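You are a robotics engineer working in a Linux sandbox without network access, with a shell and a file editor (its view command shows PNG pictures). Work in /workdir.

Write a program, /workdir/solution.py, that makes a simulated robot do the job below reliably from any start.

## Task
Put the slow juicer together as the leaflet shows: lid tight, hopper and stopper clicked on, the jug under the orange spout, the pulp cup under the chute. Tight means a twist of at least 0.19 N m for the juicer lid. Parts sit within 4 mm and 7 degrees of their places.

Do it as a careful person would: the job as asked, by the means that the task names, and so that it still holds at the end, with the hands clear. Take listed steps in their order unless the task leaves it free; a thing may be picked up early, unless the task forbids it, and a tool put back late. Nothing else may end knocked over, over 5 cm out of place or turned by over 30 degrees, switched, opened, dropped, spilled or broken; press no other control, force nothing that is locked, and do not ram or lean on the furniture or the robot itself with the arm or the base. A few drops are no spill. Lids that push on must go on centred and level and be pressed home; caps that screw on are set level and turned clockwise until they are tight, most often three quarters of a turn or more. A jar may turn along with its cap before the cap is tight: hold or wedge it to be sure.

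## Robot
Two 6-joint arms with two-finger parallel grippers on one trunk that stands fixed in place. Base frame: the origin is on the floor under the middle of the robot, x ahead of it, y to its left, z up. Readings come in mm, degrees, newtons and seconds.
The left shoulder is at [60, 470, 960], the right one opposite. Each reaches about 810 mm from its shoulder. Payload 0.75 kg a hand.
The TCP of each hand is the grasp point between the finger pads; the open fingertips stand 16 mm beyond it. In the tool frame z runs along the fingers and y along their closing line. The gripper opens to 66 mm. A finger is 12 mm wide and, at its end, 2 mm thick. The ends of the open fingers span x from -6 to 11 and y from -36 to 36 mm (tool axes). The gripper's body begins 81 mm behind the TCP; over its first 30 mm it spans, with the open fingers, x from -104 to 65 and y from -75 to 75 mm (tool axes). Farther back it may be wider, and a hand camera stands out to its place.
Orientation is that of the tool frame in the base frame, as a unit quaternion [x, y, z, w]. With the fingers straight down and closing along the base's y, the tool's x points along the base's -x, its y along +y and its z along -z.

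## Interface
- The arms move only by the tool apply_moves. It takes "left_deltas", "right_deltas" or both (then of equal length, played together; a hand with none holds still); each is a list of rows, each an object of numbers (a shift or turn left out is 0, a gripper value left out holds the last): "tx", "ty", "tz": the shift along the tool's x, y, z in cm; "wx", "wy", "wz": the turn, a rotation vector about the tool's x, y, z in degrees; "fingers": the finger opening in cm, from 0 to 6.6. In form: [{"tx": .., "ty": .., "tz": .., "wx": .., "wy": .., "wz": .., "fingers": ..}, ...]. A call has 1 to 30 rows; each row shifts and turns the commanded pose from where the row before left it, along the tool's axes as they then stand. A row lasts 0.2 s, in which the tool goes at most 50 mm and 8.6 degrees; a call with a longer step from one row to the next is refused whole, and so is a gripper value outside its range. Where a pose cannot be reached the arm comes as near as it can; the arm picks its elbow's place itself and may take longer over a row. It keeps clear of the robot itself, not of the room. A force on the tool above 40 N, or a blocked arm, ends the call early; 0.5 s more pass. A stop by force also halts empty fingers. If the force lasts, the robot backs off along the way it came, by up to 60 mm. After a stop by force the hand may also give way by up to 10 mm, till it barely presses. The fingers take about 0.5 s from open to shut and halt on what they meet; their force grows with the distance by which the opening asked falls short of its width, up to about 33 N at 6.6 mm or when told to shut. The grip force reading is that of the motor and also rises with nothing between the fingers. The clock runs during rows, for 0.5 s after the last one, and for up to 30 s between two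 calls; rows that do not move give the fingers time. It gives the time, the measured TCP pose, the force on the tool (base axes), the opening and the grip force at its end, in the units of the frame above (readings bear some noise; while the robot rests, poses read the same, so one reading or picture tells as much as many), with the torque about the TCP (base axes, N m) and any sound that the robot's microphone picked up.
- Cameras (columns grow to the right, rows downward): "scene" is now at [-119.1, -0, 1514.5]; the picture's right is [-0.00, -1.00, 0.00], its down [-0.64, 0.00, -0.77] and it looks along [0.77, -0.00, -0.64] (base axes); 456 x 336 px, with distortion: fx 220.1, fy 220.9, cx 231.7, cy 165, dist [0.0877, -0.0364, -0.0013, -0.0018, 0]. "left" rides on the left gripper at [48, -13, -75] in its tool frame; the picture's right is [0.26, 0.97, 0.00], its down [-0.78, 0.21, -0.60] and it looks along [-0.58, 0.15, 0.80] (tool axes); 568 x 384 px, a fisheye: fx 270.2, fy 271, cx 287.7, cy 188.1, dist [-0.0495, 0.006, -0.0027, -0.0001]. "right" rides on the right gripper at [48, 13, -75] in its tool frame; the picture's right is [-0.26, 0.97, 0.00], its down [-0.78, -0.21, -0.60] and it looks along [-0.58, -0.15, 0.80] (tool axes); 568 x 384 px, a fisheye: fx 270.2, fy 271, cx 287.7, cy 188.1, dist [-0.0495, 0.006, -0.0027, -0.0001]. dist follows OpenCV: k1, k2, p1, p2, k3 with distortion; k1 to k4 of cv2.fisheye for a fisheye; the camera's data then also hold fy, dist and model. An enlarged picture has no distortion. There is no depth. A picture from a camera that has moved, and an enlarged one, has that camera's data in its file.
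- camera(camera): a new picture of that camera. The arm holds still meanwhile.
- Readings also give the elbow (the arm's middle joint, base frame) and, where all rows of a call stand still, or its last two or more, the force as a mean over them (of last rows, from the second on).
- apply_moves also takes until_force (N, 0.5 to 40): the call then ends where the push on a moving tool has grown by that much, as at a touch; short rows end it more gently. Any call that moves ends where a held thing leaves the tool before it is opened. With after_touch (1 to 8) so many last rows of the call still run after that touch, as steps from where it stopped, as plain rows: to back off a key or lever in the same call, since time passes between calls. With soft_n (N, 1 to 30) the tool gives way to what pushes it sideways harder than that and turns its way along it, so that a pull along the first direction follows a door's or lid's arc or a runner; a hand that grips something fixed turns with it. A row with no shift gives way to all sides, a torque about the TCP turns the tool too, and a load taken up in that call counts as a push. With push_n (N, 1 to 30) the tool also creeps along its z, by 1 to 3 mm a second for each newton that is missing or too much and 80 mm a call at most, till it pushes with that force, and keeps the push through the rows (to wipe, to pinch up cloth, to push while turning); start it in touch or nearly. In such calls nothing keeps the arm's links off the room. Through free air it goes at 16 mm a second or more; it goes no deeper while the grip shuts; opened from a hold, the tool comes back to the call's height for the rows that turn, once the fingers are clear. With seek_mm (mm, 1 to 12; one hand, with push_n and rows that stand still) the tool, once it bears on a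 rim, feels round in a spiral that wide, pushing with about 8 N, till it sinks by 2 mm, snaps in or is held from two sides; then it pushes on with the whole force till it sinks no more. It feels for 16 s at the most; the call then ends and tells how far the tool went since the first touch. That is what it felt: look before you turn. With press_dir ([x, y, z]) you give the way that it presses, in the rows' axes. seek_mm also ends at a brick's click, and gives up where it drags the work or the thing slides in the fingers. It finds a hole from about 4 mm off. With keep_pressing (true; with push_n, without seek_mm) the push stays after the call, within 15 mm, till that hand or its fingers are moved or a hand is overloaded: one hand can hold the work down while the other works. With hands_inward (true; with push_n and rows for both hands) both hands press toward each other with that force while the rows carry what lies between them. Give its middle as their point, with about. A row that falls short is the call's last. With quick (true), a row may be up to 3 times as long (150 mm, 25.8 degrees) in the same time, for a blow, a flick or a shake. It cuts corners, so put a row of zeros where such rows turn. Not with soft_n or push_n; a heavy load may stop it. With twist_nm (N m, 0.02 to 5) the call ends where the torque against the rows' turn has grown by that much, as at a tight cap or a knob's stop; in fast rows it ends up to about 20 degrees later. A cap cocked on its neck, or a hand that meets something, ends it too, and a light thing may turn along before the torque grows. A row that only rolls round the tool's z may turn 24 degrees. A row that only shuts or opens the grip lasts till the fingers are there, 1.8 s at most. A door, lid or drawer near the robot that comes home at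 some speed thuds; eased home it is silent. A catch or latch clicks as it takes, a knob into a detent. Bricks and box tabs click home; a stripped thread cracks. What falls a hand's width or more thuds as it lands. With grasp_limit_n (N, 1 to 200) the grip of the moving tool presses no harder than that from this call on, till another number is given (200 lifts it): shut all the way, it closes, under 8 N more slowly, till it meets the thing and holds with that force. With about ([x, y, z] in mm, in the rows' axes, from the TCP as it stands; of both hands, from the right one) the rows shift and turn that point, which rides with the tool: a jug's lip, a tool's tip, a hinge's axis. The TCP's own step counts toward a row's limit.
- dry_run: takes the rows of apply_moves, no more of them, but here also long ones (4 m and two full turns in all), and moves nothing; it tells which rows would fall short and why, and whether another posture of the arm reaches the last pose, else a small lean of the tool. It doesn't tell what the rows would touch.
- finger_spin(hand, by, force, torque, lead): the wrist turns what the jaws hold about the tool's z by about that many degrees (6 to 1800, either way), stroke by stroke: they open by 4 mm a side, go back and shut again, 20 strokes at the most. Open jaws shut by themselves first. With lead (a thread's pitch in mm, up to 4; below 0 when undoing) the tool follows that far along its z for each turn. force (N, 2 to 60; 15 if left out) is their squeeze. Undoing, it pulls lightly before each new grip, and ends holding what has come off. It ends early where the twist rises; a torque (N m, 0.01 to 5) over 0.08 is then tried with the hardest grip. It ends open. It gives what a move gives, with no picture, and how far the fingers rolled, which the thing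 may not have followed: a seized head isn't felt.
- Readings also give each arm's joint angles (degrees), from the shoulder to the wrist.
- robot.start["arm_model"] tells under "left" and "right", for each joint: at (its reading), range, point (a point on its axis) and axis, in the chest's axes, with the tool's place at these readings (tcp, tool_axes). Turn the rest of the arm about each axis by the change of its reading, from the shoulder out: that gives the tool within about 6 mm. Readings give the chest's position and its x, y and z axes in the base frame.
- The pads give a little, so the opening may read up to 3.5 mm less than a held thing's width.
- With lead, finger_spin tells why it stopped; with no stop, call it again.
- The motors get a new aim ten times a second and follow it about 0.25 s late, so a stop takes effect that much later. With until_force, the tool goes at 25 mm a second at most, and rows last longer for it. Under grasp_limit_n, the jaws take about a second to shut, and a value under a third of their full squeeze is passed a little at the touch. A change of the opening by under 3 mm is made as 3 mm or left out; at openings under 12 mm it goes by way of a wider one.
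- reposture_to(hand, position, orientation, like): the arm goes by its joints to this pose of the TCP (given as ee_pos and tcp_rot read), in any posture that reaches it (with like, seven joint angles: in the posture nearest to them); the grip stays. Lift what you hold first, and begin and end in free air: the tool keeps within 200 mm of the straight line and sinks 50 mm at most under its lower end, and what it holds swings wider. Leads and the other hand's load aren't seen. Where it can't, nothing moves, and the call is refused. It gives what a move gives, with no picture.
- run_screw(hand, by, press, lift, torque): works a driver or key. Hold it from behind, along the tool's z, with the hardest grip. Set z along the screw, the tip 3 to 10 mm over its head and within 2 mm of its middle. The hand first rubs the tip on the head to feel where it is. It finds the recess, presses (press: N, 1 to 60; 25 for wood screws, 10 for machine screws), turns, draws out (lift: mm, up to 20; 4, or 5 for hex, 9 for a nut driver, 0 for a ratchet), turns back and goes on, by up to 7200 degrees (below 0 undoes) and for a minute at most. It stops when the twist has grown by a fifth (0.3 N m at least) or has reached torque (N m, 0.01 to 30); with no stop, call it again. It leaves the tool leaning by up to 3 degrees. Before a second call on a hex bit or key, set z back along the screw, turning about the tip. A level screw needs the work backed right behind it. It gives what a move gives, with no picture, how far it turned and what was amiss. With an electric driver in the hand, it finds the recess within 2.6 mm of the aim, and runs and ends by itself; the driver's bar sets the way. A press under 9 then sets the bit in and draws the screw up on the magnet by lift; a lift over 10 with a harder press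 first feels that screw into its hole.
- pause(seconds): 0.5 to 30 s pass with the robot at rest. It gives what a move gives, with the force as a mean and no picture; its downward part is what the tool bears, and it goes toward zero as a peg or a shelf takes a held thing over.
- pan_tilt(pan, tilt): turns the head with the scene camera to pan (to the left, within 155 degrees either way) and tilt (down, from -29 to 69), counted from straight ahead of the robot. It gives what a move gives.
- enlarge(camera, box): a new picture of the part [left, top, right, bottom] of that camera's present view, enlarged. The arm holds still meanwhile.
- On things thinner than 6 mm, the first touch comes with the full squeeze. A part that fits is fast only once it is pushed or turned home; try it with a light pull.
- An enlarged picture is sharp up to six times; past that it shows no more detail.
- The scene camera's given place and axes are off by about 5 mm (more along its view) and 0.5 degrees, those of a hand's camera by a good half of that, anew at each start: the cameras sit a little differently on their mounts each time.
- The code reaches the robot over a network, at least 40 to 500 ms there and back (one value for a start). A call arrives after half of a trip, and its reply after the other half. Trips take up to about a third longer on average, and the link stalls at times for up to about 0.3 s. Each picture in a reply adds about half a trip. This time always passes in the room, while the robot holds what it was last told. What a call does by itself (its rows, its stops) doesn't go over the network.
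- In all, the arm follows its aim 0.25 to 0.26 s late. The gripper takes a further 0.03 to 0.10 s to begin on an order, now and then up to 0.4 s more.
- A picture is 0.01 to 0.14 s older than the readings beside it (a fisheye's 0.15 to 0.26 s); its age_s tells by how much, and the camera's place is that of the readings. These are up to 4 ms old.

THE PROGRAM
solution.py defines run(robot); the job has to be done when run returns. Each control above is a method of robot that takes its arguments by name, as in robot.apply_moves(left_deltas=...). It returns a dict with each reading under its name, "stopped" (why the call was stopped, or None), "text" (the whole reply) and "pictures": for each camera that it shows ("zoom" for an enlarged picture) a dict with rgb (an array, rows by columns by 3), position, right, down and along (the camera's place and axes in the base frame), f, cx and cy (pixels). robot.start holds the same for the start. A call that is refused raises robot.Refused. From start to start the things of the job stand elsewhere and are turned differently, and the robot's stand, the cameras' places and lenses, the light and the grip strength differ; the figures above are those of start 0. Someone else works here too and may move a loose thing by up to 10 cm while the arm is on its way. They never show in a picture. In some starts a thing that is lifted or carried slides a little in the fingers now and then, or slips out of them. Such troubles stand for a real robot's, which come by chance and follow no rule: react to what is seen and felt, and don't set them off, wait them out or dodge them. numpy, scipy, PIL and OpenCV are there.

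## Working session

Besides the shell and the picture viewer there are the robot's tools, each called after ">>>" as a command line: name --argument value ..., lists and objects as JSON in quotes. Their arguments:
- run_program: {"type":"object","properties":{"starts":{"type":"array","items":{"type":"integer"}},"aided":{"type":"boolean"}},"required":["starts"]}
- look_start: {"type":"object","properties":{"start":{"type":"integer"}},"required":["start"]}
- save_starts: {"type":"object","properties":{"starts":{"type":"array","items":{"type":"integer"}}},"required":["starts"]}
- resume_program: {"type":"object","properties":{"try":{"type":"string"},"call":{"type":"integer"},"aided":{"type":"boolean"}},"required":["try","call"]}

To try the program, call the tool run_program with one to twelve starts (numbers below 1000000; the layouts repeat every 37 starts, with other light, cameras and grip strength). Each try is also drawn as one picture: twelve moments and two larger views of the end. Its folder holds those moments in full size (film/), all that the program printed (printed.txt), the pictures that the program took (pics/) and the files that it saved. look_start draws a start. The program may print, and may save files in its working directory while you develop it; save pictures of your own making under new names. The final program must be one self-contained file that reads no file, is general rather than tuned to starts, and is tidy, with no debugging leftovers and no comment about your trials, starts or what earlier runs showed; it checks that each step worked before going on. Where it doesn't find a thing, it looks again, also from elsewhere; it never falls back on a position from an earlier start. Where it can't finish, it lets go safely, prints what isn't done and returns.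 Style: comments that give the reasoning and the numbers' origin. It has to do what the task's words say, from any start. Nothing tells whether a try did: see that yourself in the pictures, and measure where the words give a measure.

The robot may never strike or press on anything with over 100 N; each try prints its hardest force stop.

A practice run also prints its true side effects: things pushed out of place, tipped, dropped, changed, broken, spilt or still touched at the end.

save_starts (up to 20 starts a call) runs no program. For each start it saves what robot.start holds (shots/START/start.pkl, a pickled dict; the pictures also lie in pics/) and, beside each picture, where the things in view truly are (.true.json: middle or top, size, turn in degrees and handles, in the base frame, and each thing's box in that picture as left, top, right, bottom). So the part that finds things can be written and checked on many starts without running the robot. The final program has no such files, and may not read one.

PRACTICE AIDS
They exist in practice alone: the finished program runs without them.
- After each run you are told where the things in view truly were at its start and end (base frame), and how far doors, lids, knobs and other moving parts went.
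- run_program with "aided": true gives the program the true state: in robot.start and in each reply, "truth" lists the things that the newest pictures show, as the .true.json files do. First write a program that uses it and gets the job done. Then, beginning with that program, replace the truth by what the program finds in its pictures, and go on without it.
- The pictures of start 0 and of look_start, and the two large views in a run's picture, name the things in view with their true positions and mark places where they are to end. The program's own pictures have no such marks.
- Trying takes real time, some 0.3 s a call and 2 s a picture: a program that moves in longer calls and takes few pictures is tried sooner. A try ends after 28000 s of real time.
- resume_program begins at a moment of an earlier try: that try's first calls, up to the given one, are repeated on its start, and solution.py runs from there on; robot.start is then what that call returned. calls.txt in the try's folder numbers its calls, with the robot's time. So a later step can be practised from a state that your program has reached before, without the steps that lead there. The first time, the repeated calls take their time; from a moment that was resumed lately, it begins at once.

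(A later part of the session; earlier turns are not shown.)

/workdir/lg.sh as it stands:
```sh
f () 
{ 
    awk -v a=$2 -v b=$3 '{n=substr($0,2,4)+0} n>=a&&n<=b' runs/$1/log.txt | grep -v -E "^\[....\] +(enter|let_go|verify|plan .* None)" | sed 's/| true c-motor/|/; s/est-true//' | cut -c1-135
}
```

```bash
cd /workdir; . ./lg.sh; f 039_start1 95 200 | grep -v "^.......    [a-ik-z][a-z]*: " | head -50; echo; f 039_start14 60 110 | grep -v "^.......    [a-ik-z][a-z]*: "|head -20
```

```text
[  98]     look cup off [ 4.1 -2.8  7.1] lean 0.9 yaw -28 sup 0.85/0.87 | [  3. 107.] foot 764.0 tilt 1
[ 104]     look cup off [ 4.3 -3.3  7.8] lean 0.9 yaw -28 sup 0.85/0.86 | [  3. 106.] foot 765.0 tilt 1
[ 112]    look cup off [ 1.3 -0.4 -0.4] lean 1.0 yaw -27 sup 0.84/0.88 | [  1. 108.] foot 757.0 tilt 1
[ 117]     look cup off [ 1.3 -0.6 -0.9] lean 0.1 yaw -27 sup 0.83/0.86 | [  1. 109.] foot 757.0 tilt 0
[ 121] == FIT jug t 221.8 cpu 56 02:37:08
[ 121] shift sieve 
[ 121]  pick right sieve [ 27. -26.  39.] 
[ 123]       MOVED jug [29. 79.  0.] tilt 0 0
[ 125]      look sieve sieve:  [-10.4   1.   -0.3] lean 0.2/0 yaw 0.0/177 foot 756.8/757.0 sup 0.92
[ 128]      look sieve sieve:  [-10.5   1.   -0.1] lean 0.2/0 yaw 0.0/177 foot 756.9/757.0 sup 0.92
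[ 132]     held gap 9.2 grip 33.1 F [-3.7 -3.6 -0.7] q [45.9 55.2 63.1 -0.1 49.5  1.9]
[ 135]     look sieve sieve:  [-10.5   0.7  -0.3] lean 1.3/1 yaw -0.0/176 foot 790.7/790.0 sup 0.96
[ 135]  set_down right [ 376. -103.  757.] 
[ 138]      GONE [('jug', 0.08)]
[ 139]      refind jug True
[ 139]     look sieve sieve:  [-10.9   1.3   0.3] lean 0.2/0 yaw -0.1/176 foot 783.4/783.0 sup 0.96
[ 146]     lowered to 1.2 of 0 F [2.4 4.5 9.3]
[ 151]     look sieve sieve:  [-10.5   1.4  -0.3] lean 0.1/0 yaw 0.6/176 foot 756.8/757.0 sup 0.92
[ 152]     MOVED jug [ 14. -37.   0.] tilt 0 0
[ 153] shift jug 
[ 153] shift bowl 
[ 153] shift lid 
[ 153]  pick right lid [-3. -2. 60.] 
[ 157]       GONE [('jug', 0.23)]
[ 158]       refind jug False
[ 158]      look lid lid:  [-11.1   1.2  -0.1] lean 0.1/0 yaw 0.0/0 foot 756.9/757.0 sup 0.91
[ 161]      look lid lid:  [-11.2   1.3  -0. ] lean 0.1/0 yaw 0.0/0 foot 757.0/757.0 sup 0.88
[ 163]     held gap 48.8 grip 33.2 F [-0.3 -0.4  0.2] q [36.1 63.1 47.8 -5.1 37.6 10.3]
[ 166]     look lid lid:  [-10.9   1.4   0.2] lean 0.6/1 yaw -0.2/0 foot 789.2/788.0 sup 0.84
[ 166]  set_down right [522. -80. 757.] 
[ 169]     look lid lid:  [-11.5   1.2   0.2] lean 0.5/0 yaw -0.1/0 foot 783.2/782.0 sup 0.84
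[ 172]     lowered to -0.1 of 0 F [-7.7 -6.7  1.8]
[ 177]     look lid lid:  [-11.2   1.   -0. ] lean 0.1/0 yaw 0.3/1 foot 757.0/757.0 sup 0.86
[ 178] PRINT Trying again: the jug is not where it was.
[ 178] recover 
[ 178] survey 
[ 186]    board:  [-11.7   2.   -0.3] lean 0.1/0 yaw 0.0/0 foot 744.7/745.0 sup 0.69
[ 186]    motor:  [-10.7   1.8   0.8] lean 0.3/0 yaw -0.1/0 foot 757.8/757.0 sup 0.89
[ 186]    cup:  [-10.4   2.4   0.4] lean 0.3/0 yaw -27.3/-21 foot 757.4/757.0 sup 0.93
[ 186]    jug:  [-10.2   0.1  -0.3] lean 0.1/0 yaw -1.0/-1 foot 756.7/757.0 sup 0.64
[ 186]    sieve:  [-11.    1.6  -0.3] lean 0.2/0 yaw 0.6/176 foot 756.7/757.0 sup 0.91
[ 186]    bowl:  [-10.7   2.1   0.2] lean 0.3/0 yaw 0.0/0 foot 757.2/757.0 sup 0.72
[ 186]    stopper:  [-10.9   4.1  -0.1] lean 0.1/0 yaw -0.0/118 foot 744.9/745.0 sup 0.83
[ 186]    cage:  [-10.2   2.9  -0.1] lean 0.1/0 yaw 0.2/0 foot 756.9/757.0 sup 0.86
[ 186]    strainer:  [-10.3   3.4   0.1] lean 0.2/0 yaw -0.2/0 foot 757.1/757.0 sup 0.90
[ 186]    auger:  [-10.3   3.6   0.5] lean 0.1/0 yaw -0.0/122 foot 757.0/757.0 sup 0.63
[ 186]    lid:  [-11.2   1.1  -0. ] lean 0.0/0 yaw 0.3/1 foot 757.0/757.0 sup 0.81
[ 186]    hopper:  [-11.2   1.   -0.2] lean 0.1/0 yaw -0.0/-126 foot 756.8/757.0 sup 0.61
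[ 186]    pusher:  [-10.4   3.1  -0. ] lean 0.4/0 yaw -0.0/163 foot 756.5/757.0 sup 0.80
[ 186] == FIT jug t 339.9 cpu 89 02:39:23

[  60]    look cup off [ 0.  -0.7 -0.2] lean 0.2 yaw -30 sup 0.85/0.88 | [  1. 109.] foot 757.0 tilt 0
[  65]     look cup off [ 0.2 -1.1 -0.2] lean 0.1 yaw -30 sup 0.84/0.87 | [  1. 109.] foot 757.0 tilt 0
[  68] == FIT jug t 157.8 cpu 45 02:35:27
[  68] shift sieve 
[  68]  pick right sieve [-37.  -8.  39.] 
[  71]       MOVED jug [96. -8.  0.] tilt 0 0
[  73]       GONE [('jug', 0.11)]
[  74]       refind jug False
[  74]      look sieve sieve:  [ 2.3 -2.2 -0.4] lean 0.0/0 yaw -0.0/-41 foot 756.6/757.0 sup 0.94
[  77]      look sieve sieve:  [ 2.4 -2.2 -0.4] lean 0.1/0 yaw -0.0/-41 foot 756.6/757.0 sup 0.93
[  79]     held gap 8.3 grip 32.6 F [-3.6 -5.8  1.1] q [ 56.3  57.3  61.1 -16.7  78.7 137.6]
[  82]     look sieve sieve:  [ 2.3 -2.3 -0.3] lean 2.5/2 yaw 1.6/-40 foot 798.8/797.0 sup 0.95
[  82]  set_down right [ 438. -156.  757.] 
[  85]     look sieve sieve:  [ 2.  -2.8 -0.5] lean 0.7/1 yaw -15.0/-57 foot 787.5/787.0 sup 0.93
[  87]     lowered to 0.1 of 0 F [ 0.  -0.3  3.9]
[  92]     look sieve sieve:  [ 2.3 -2.6 -0.1] lean 0.0/0 yaw -15.1/-55 foot 757.0/757.0 sup 0.92
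[  95] PRINT Trying again: the jug is not where it was.
[  95] recover 
[  95] survey 
[ 103]    board:  [ 3.1 -2.3 -0. ] lean 0.0/0 yaw -0.4/0 foot 745.0/745.0 sup 0.75
```

```bash
cd /workdir; ls; wc -l src/*.py; cat solution.py; cat trace_job.py
```

```text
__pycache__
ba.py
ba2.py
dbg.py
dev.py
ed.py
exp.py
fake.py
ff.sh
fitarm.py
fitfinger.py
harness.py
lg.sh
lint.py
lst.py
models0.py
mont.py
off.py
override.py
ovl.py
pics
py
runs
see.py
sends.py
shots
show.py
solution.py
src
start0
tmp
trace_job.py
   419 src/a_geo.py
   110 src/b_parts.py
   330 src/c_arm.py
   198 src/d_eyes.py
   177 src/d_find.py
   218 src/e_plan.py
   261 src/f_moves.py
   381 src/g_job.py
     8 src/z_log.py
  2102 total
import os, sys
os.environ['OMP_NUM_THREADS']=os.environ['OPENBLAS_NUM_THREADS']='1'
sys.path.insert(0,'/workdir')
from trace_job import *
def run(robot):
    main(robot)
"""Practice only: logs the steps of a job to log.txt and saves checkpoints."""
import functools, traceback
from harness import *
from src.g_job import *
import src.z_log as Z, src.g_job as G, src.f_moves as F, src.d_find as DF, src.e_plan as EP
def short(a):
    if isinstance(a,G.Arm): return a.side
    if isinstance(a,np.ndarray): return str((a[:3,3] if a.shape==(4,4) else a).round(0)) if a.size<17 else '..'
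    if callable(a): return ''
    if isinstance(a,list): return '['+','.join(map(short,a))+']'
    if isinstance(a,float): return f'{a:.1f}'
    return str(a)
def hook(cls,name,after=None,quiet=False):
    f=getattr(cls,name)
    @functools.wraps(f)
    def g(self,*a,**k):
        if not quiet: LOG(name,*map(short,a),k or '')
        Z.STATE['depth']+=1
        try: out=f(self,*a,**k)
        except Exception as e:
            if not getattr(e,'told',0): e.told=1; LOG('!!',repr(e))
            raise
        finally: Z.STATE['depth']-=1
        if after: after(self,out,*a)
        return out
    setattr(cls,name,g)
def off(J,n):
    p=PARTS[n]
    if not (J.things[n].known and J.things[p.base].known): return '?'
    o=inv(J.seat(n))@J.things[n].pose
    s=f'off {o[:3,3].round(1)} lean {lean(o):.1f} yaw {yaw(o):.0f} sup {J.things[n].support:.2f}/{J.things[p.base].support:.2f}'
    T=J.robot.truth
    if n in T and 'motor' in T:
        t=T[n]; s+=f' | true c-motor {(np.array(t["centre"])-T["motor"]["centre"]).round(1)[:2]} foot {t["foot_top_z"][0]} tilt {t["tilt"]}'
    return s
def trace(J,pics=True,keep_=True):
    Z.STATE.update(file='log.txt',n=lambda:J.robot.n)
    os.environ['KEEP']='1' if keep_ else '0'
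    if pics: spy(J)
    J.robot.arms=J.arms
    def surveyed(J,out):
        for n,b in J.things.items(): LOG('  ',(err(J,n) or f'{n} {b.pose[:3,3].round()} lean {lean(b.pose):.0f} sup {b.support:.2f}') if b.known else n+' MISSING')
    def looked(J,out,arm,*a):
        cur=getattr(J,'cur',None)
        if getattr(J,'cur2',None): cur=J.cur2
        if arm.held: cur=arm.held.name
        if cur and J.things[cur].known: LOG('  look',cur,off(J,cur) if norm((J.things[cur].pose-J.seat(cur))[:2,3])<20 else err(J,cur) or f'sup {J.things[cur].support:.2f}')
        else: LOG('  look',cur)
    hook(G.Job,'survey',surveyed); hook(G.Job,'look',looked,True)
    for n in 'shift steady_bowl insert verify click tighten recover pick enter let_go set_down put_away'.split(): hook(G.Job,n)
    hook(G.Job,'take_hold',lambda J,o,arm,*a:LOG('  held',state(arm)),True)
    hook(G.Job,'lower',lambda J,o,arm,*a:LOG('  lowered to',round(o,1),'of',a[2],'F',arm.force),True)
    hook(G.Job,'check',lambda J,o,*a:o and LOG('  GONE',[(b.name,round(float(b.support),2)) for b,_ in o]),True)
    hook(EP.Planner,'best',lambda P,o,*a:Z.STATE['depth']==0 and LOG('  plan',a[1],o and f'{o.arm.side} cost {o.cost:.1f} turn {o.turn} pad {apply(o.grasp,PAD).round()} lean {180-lean(o.grasp):.0f}'),True)
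    hook(DF.Search,'find',lambda S,o,n:len(S.views)==2 and LOG('  refind',n,o),True)
    shift=G.Job.shift
    def shift2(J,name,*a):
        J.cur2=name
        try: return shift(J,name,*a)
        finally: J.cur2=None
    G.Job.shift=shift2
    fit=G.Job.fit
    def fit2(J,name):
        J.cur=name; J.tries[name]-=1; save(J,f'{J.robot.n:04d}_{name}'); J.tries[name]+=1
        LOG('== FIT',name,'t',J.robot.last.get('t'),'cpu',round(time.process_time()),time.strftime('%H:%M:%S')); 
        if name==getattr(G,'STOP',None): raise SystemExit
        fit(J,name)
    G.Job.fit=fit2
def main(robot,resume=None,stop=None,exp=None,troubles=4,**k):
    G.STOP=stop
    J=load(robot,resume) if resume else G.Job(Tap(robot))
    trace(J,**k)
    said=[]
    def say(t):
        LOG('PRINT',t); said.append(t)
        if len(said)<=troubles or not t.startswith(('Trying','While')): print(t[:110])
        if len(said)==troubles and t.startswith(('Trying','While')): raise SystemExit
    G.print=F.print=say
    try:
        if exp:
            if not resume: J.begin(); J.survey()
            exp(J)
        else: J.work() if resume else J.assemble()
    except SystemExit: pass
    except Exception:
        LOG(traceback.format_exc()); print(traceback.format_exc()[-300:])
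    LOG('END t',J.robot.last.get('t'),'cpu',round(time.process_time()),time.strftime('%H:%M:%S'))
```

```bash
cd /workdir; cat src/g_job.py
```

```text
from src.f_moves import *
# ----------------------------------------------------------------------------
# The job
# ----------------------------------------------------------------------------

# How the two parts that click are pressed: the opening of the fingers, the point of the tool that bears, and the pitch.
# The shut tips bear on the stopper's cap. The open fingers wedge in the hopper's rim, so that it is pressed evenly.
PRESSES = {"stopper": (0, np.array([3.6, 0, 16]), 20), "hopper": (66, np.array([11, 0, -4.0]), 35)}
TRIES = 5  # for each step


def nearest(arms, M):
    return min(arms, key=lambda arm: norm(arm.shoulder - M[:3, 3]))


class Job(Hands):
    def __init__(self, robot):
        super().__init__(robot)
        self.fast = set()  # the parts that have clicked or are tight
        self.passed = set()  # the parts that were seen to be in their places
        self.tries = dict.fromkeys(PARTS, 0)

    def seat(self, name):
        """Where a part belongs; while its base is not yet in place, where it will belong."""
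        part = PARTS[name]
        base = self.things[part.base].pose if part.base == "motor" or self.sits(part.base, 8, 8) else self.seat(part.base)
        return base @ pose(p=part.seat)

    def sits(self, name, above=0.0, within=2.5):
        """Whether the part is at its place, or up to so many mm above it. The job allows 4 mm and 7 degrees."""
        part, body = PARTS[name], self.things[name]
        if not (body.known and self.things["motor"].known):
            return False
        off = inv(self.seat(name)) @ body.pose
        turned = abs(wrap(yaw(off), part.period)) if part.period else 0
        return norm(off[:3, 3] - np.clip(off[2, 3], 0, above) * UP) < within and max(lean(off), turned) < 1.8 * within

    def placed(self, name):
        """A part must first be brought well within the limit; after that it is left alone while it is within it."""
        strict = min((2.8 if PARTS[name].lead else 2.2) + 0.4 * self.tries[name], 3.6)
        return self.sits(name, PARTS[name].proud, 3.9 if name in self.passed else strict)

    def done(self, name):
        return self.placed(name) and (name in self.fast or not PARTS[name].proud)

    def idle(self, arm):
        return self.arms[arm is self.arms[0]]

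    def arms_for(self, name):
        """The arms that may put a part in its place. The stopper needs the left one to hold the bowl."""
        return self.arms[1:] if name == "stopper" else self.arms

    def way_to_seat(self, name, start=None, bound=60):
        """The best way to bring a part to its place from where it is, or from another pose."""
        if not self.things[name].known:
            raise Trouble(f"the {name} is not where it was")
        start = self.things[name].pose if start is None else start
        wish = (lambda holds: trespass(holds, -1, 70)) if name == "stopper" else None  # room for the left hand
        return self.planner.best(self.arms_for(name), name, start, self.seat(name), True, wish, bound=bound)

    def spots(self, name, arms, lying=False):
        return self.planner.spots(name, arms, [(SHAPES[other], self.seat(other)) for other in ("cup", "jug")], lying)

    def stand_plan(self, name, bound):
        """The best transfer that stands a part at a free spot from where it can be taken to its place, and that pose."""
        start, best = self.things[name].pose, None
        for spot in self.spots(name, [nearest(self.arms, start), nearest(self.arms_for(name), self.seat(name))])[:50]:
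            for turn in (0, 45, -45, 90, -90, 180) if PARTS[name].period else (0,):
                goal = spot @ spin(turn + yaw(start))
                second = self.way_to_seat(name, goal, bound)
                rest = second.cost if second else 40  # if the seat is still out of reach, a further move may help
                first = rest < bound and self.planner.best(self.arms, name, start, goal, False, bound=bound - rest)
                if first:
                    best, bound = (first, goal), first.cost + rest - 0.5
            if bound < 4:
                break
        return best

    def lay_plan(self, name, bound):
        """The same for a part that lies so that it cannot be stood up: it is first laid where and how it can."""
        body, best = self.things[name], None
        tilt = min(lying_tilts(body.shape), key=lambda tilt: abs(tilt - lean(body.pose)))
        for spot, way in itertools.product(self.spots(name, [nearest(self.arms, body.pose)], True)[:20:2], range(0, 360, 45)):
            goal = rested(self.things["board"], body.shape, spin(way) @ hinge(1, tilt), spot[None, :3, 3])[0]
            second = self.planner.best(self.arms, name, goal, spot, False, bound=bound)
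            first = second and self.planner.best(self.arms, name, body.pose, goal, False, bound=bound - second.cost)
            if first:
                best, bound = (first, goal), first.cost + second.cost - 0.5
        return best

    def shift(self, name, bound=70):
        """Moves a part to a better spot. Tells whether there was one that costs less than `bound`."""
        if not self.things[name].known:
            raise Trouble(f"the {name} is not where it was")
        plan = self.stand_plan(name, bound) or (lean(self.things[name].pose) > 30 and self.lay_plan(name, bound))
        if plan:
            way, goal = plan
            self.pick(way.arm, name, way.grasp)
            self.set_down(way.arm, goal @ spin(way.turn))
            self.rest(way.arm)
        return bool(plan)

    def neighbours(self, name, M, within):
        """The loose parts that are so near this one when it is at M, the nearest first."""
        P = apply(M, SHAPES[name].skin(8))
        gaps = {other: body.shape.dist(apply(inv(body.pose), P)).min() for other, body in self.things.items()
                if other in PARTS and other != name and body.known and body.parent is None and not self.placed(other)}
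        return [other for other in sorted(gaps, key=gaps.get) if gaps[other] < within]

    def steady_bowl(self):
        """The bowl only stands on the motor and tips when its spout is pressed, so the left hand holds its far rim."""
        def wish(holds):
            return np.where(apply(holds, PAD[None])[..., 0, 1] > 35, trespass(holds, 1, 0), np.inf)

        arm, bowl = self.arms[0], self.things["bowl"]
        way = self.planner.transfer(arm, "bowl", bowl.pose, bowl.pose, False, wish)
        if way is None:
            raise Trouble("the bowl cannot be held")
        self.take_hold(arm, "bowl", way.grasp)
        self.steadied = bowl
        bowl.shake(SWAY)

    def release_bowl(self):
        arm, bowl, self.steadied = self.arms[0], self.steadied, None
        arm.relax()
        bowl.shake(SWAY)
        bowl.settle(pose(p=PARTS["bowl"].seat) @ spin(yaw(bowl.relative)), [0.6, 0.6, 0.5, 0.4, 0.4, 20])
        self.let_go(arm, PARTS["bowl"].width, UP)
        self.look(self.arms[1], apply(bowl.pose, bowl.shape.middle))

    def over_seat(self, body, turn, mm):
        """The tool's pose that has a held part so many mm above its place."""
        return self.seat(body.name) @ pose(p=mm * UP) @ spin(turn) @ inv(body.relative)

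    def bring(self, arm, name, turn):
        """Carries a held part to just above its place."""
        high, low = (self.over_seat(arm.held, turn, PARTS[name].lead + mm) for mm in (28, 10))
        aside = self.way_round(name, self.seat(name))
        self.travel(arm, high if aside is None else shifted(high, aside))
        if aside is not None:
            self.move(arm, arm.line(shifted(low, aside), low), 10)

    def insert(self, arm, name, turn):
        """Lowers the part that the hand holds above its place into it, and lets it go."""
        part, body = PARTS[name], self.things[name]

        def at(mm):
            return self.over_seat(body, turn + twist, mm)

        def foot():
            return body.relative[:3, 3]

        body.shake(six(1, 2), PAD)
        self.look(arm, body.pose[:3, 3], aside=True)
        # The auger stays on top of its six-sided shaft, 19 mm high, until its socket is turned to fit; from then
        # on it slides home by itself. Any other part that catches on an edge is twisted to and fro.
        end = part.drop + part.proud
        sweep = [*range(5, 31, 5), 20, 10, *range(0, -31, -5)]
        twists, enough = (sweep, 16) if name == "auger" else ((3, -3, 0), end + 3)
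        for attempt in range(5):
            if body.support < FAINT or not self.things[part.base].known or self.neighbours(name, self.seat(name), 8):
                raise Trouble(f"the {name} or its place is not as it was")
            twist = 0
            self.enter(arm, at, foot, part.lead)
            if part.lead:
                height = self.lower(arm, at, foot(), end)
                for twist in twists if enough < height < 30 else ():
                    height = self.lower(arm, at, foot(), end, 4)
                    if height <= enough:
                        break
                arm.relax()
            body.shake(six(1, 2), PAD)
            self.look(arm, body.pose[:3, 3], aside=True)
            if self.sits(name, enough - 1, 3.5 if part.lead else 1.6 + 0.4 * attempt):
                break
        else:
            raise Trouble(f"the {name} does not go in")
        self.let_go(arm, part.width, UP)
        self.verify(arm, name)

    def verify(self, arm, name):
        """Looks whether a part that was let go is at its place; if so, it is reckoned as one with what carries it."""
        part, body, base = PARTS[name], self.things[name], self.things[PARTS[name].base]
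        if not (body.known and base.known):
            raise Trouble(f"the {name} or its place is not as it was")
        rest = pose(p=part.seat + (name not in self.fast) * part.proud * UP)
        body.ride(base if part.lead else None)
        fall = body.local[2, 3] - rest[2, 3] if part.lead else 0
        if part.lead:
            body.local = shifted(body.local, -fall * UP)
            body.shake([1, 1, 2, 2, 2, 1])
            base.shake([1.5, 1.5, 0.1, 0.1, 0.1, 1.5] if part.base == "jug" else [0.4, 0.4, 0.1, 0.1, 0.1, 0.7])
        views = self.look(arm, apply(body.pose, body.shape.middle), aside=True)
        if body.known and (fall > 5 or body.support < 0.5):  # it may have stuck on its way down
            self.eyes.refit(views, body, [1.5, 1.5, 3 + abs(fall) / 2, 4, 4, 4])
        if not self.placed(name) or body.support < FAINT:
            if body.known:
                body.ride(None)
            raise Trouble(f"the {name} does not sit right")
        self.passed.add(name)
        if part.lead:
            body.settle(rest @ spin(yaw(body.relative)), [0.6, 0.6, 0.5, 0.4, 0.4, 20])

    def click(self, arm, name):
        """Presses a part that sits loosely, ever harder, until it is heard to snap home. That takes about 20 N."""
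        body, (opening, point, pitch) = self.things[name], PRESSES[name]

        def at(mm):
            top = apply(body.pose, body.shape.box[1] * UP) + mm * UP
            heading = np.degrees(np.arctan2(*(top - arm.shoulder)[1::-1]))
            return pose(p=top) @ spin(heading) @ hinge(1, 180 - pitch) @ pose(p=-point)

        while pitch < 60 and not arm.reading_for(at(35), 5)[1]:
            pitch += 5
        arm.grip(opening)
        self.travel(arm, at(35))
        self.look(arm, body.pose[:3, 3], aside=True)
        self.enter(arm, at, lambda: point, 1)
        for force in (3, 8, 13, 18, 23, 28, 33):
            H = at(max(-arm.miss(at(0), point)[2], -3))
            cut = arm.snapped or arm.run([arm.pressing(H, point, -force * UP)], 5, touching=True)
            if cut or arm.snapped or norm(arm.miss(at(0), point)[:3]) > 7:
                break
        if arm.snapped:
            self.fast.add(name)
        self.draw_back(arm, UP)
        self.verify(arm, name)
        if name not in self.fast:
            raise Trouble(f"the {name} did not click")

    def tighten(self):
        """Turns the lid clockwise, stroke by stroke, until it has twice stopped the hand."""
        lid = self.things["lid"]
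        self.rest(*self.arms)
        (_, hold, swing), arm = min(((self.planner.stroke(arm), arm) for arm in self.arms), key=lambda o: o[0][0])
        if hold is None:
            raise Trouble("the lid cannot be turned")
        heading, stops, turned, squeeze = yaw(lid.pose), 0, 0, 14

        def at(angle, mm=0.0):
            return pose(p=lid.pose[:3, 3] + mm * UP) @ spin(heading - angle) @ hold

        self.travel(arm, at(0, 40))
        self.look(arm, lid.pose[:3, 3], aside=True)
        self.move(arm, arm.line(at(0)), 12)
        while stops < 2 and turned < 480:
            self.look(arm, lid.pose[:3, 3], aside=True)
            self.move(arm, [arm.steer(at(0), PAD, 0.8)], 8)
            arm.grip(0, 6, grasp_limit_n=squeeze)
            seated = self.sits("lid", within=1.2)
            cut = arm.run(arm.line(*[at(a, -a / 45) for a in np.arange(15, swing + 1, 15)], step=22), 25,
                          touching=True, twist_nm=0.24)
            angle = wrap(heading - yaw(arm.pose @ inv(hold)))
            turned += angle
            squeeze += 5 * (seated and not cut)
            LOG('   turn',round(turned),cut and cut[:60],arm.miss(at(angle),PAD),arm.reply[arm.side+'_torque'])
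            arm.relax()
            arm.grip(66, 3, grasp_limit_n=200)
            lid.local = shifted(lid.relative, -min(angle / 45, max(lid.relative[2, 3] - PARTS["lid"].seat[2], 0)) * UP)
            self.belief.x[lid.slot] = 0
            lid.shake([0.5, 0.5, 1.5, 0.3, 0.3, 0])
            self.things["bowl"].shake([0.4, 0.4, 0.1, 0.2, 0.2, 1.5])
            self.move(arm, arm.line(*[at(a) for a in np.linspace(angle, 0, 7)[1:]], step=25), 30)
            stops += bool(cut) and self.sits("lid")
        self.draw_back(arm, UP)
        if stops:
            self.fast.add("lid")
        self.verify(arm, "lid")
        if not stops:
            raise Trouble("the lid does not get tight")

    def fit(self, name):
        """Does what is still to do of one step of the leaflet."""
        (left, right), loose = self.arms, not self.placed(name)
        left.snapped = right.snapped = False
        if loose:
            self.fast.discard(name)
            self.passed.discard(name)
            riders = [other for other, body in self.things.items() if body.parent is self.things[name]]
            for other in riders + self.neighbours(name, self.seat(name), 8):
                if not self.shift(other):
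                    raise Trouble(f"there is no way to move the {other}")
            way = self.way_to_seat(name)
            for _ in range(3):
                if way and (way.cost < 14 or not self.shift(name, way.cost - 4)):
                    break
                if not (way or self.shift(name) or any(map(self.shift, self.neighbours(name, self.things[name].pose, 70)))):
                    break
                way = self.way_to_seat(name)
            if way is None:
                raise Trouble(f"there is no way to bring the {name} to its place")
            self.pick(way.arm, name, way.grasp)
            self.bring(way.arm, name, way.turn)
        if name == "stopper":
            self.steady_bowl()
        if loose:
            self.insert(way.arm, name, way.turn)
        if name == "stopper":
            self.click(right, name)
            self.release_bowl()
        elif name == "hopper":
            arm = nearest(self.arms, self.seat(name))
            self.rest(self.idle(arm))
            self.click(arm, name)
        elif name == "lid":
            self.tighten()

    def put_away(self, arm):
        """Sets down what the hand holds: at a free spot, or else where it came from."""
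        body = arm.held
        points, obstacles = hand_points(PARTS[body.name].width + 12), self.planner.obstacles(arm)
        for spot in self.spots(body.name, [arm])[:40]:
            goals = spot @ spin(TURNS)
            (q, fine), above = (arm.reading_for(shifted(goals, mm * UP) @ inv(body.relative), 3) for mm in (0, 40))
            cost = np.where(fine & above[1] & (self.planner.clearance(arm, q, points, obstacles) > 4), strain(q), np.inf)
            if cost.min() < 8:
                return self.set_down(arm, goals[cost.argmin()])
        self.set_down(arm, arm.taken_from)

    def recover(self):
        """Empties both hands without dropping anything, and draws them back."""
        for arm in sorted(self.arms, key=lambda arm: not arm.held):
            try:
                if arm.held:
                    self.lift_clear(arm)
                    self.put_away(arm)
                elif self.steadied and arm is self.arms[0]:
                    self.release_bowl()
                elif np.abs(arm.q - self.home(arm)).max() > 3:
                    arm.relax()
                    self.let_go(arm, arm.opening, UP)
                self.rest(arm)
            except (Trouble, self.robot.Refused) as trouble:
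                print(f"While clearing the hands: {trouble}.")

    def next_step(self):
        """The first step that is to be done. One that has had all its tries is passed if its part is nearly right."""
        for name, part in PARTS.items():
            given_up = self.tries[name] >= TRIES and self.sits(name, part.proud, 4 if part.lead else 10)
            if not (self.done(name) or given_up or part.under in self.passed):
                return name
        return None

    def begin(self):
        for arm in self.arms:  # they start high above everything
            self.move(arm, [self.home(arm)], 40)
        self.eyes.aim_head(55)

    def assemble(self):
        self.begin()
        self.work()

    def work(self):
        checked, troubles = False, 0
        while troubles < 16:
            try:
                if any(arm.held for arm in self.arms):
                    raise Trouble("a hand is not empty")
                if self.missing() or not (self.next_step() or checked):
                    self.survey()
                    checked = True
                name = self.next_step()
                if name is None or self.tries[name] >= TRIES:
                    break
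                self.tries[name] += 1
                if not (self.things[name].known and self.things[PARTS[name].base].known):
                    raise Trouble(f"the {name} is not to be found")
                checked = False
                self.fit(name)
                self.rest(*self.arms)
            except (Trouble, self.robot.Refused) as trouble:
                print(f"Trying again: {trouble}.")
                troubles += 1
                self.recover()
        self.recover()
        undone = [name for name in PARTS if not self.done(name)]
        print("Not done: " + ", ".join(undone) + "." if undone else "The juicer is put together.")


def run(robot):
    Job(robot).assemble()
```

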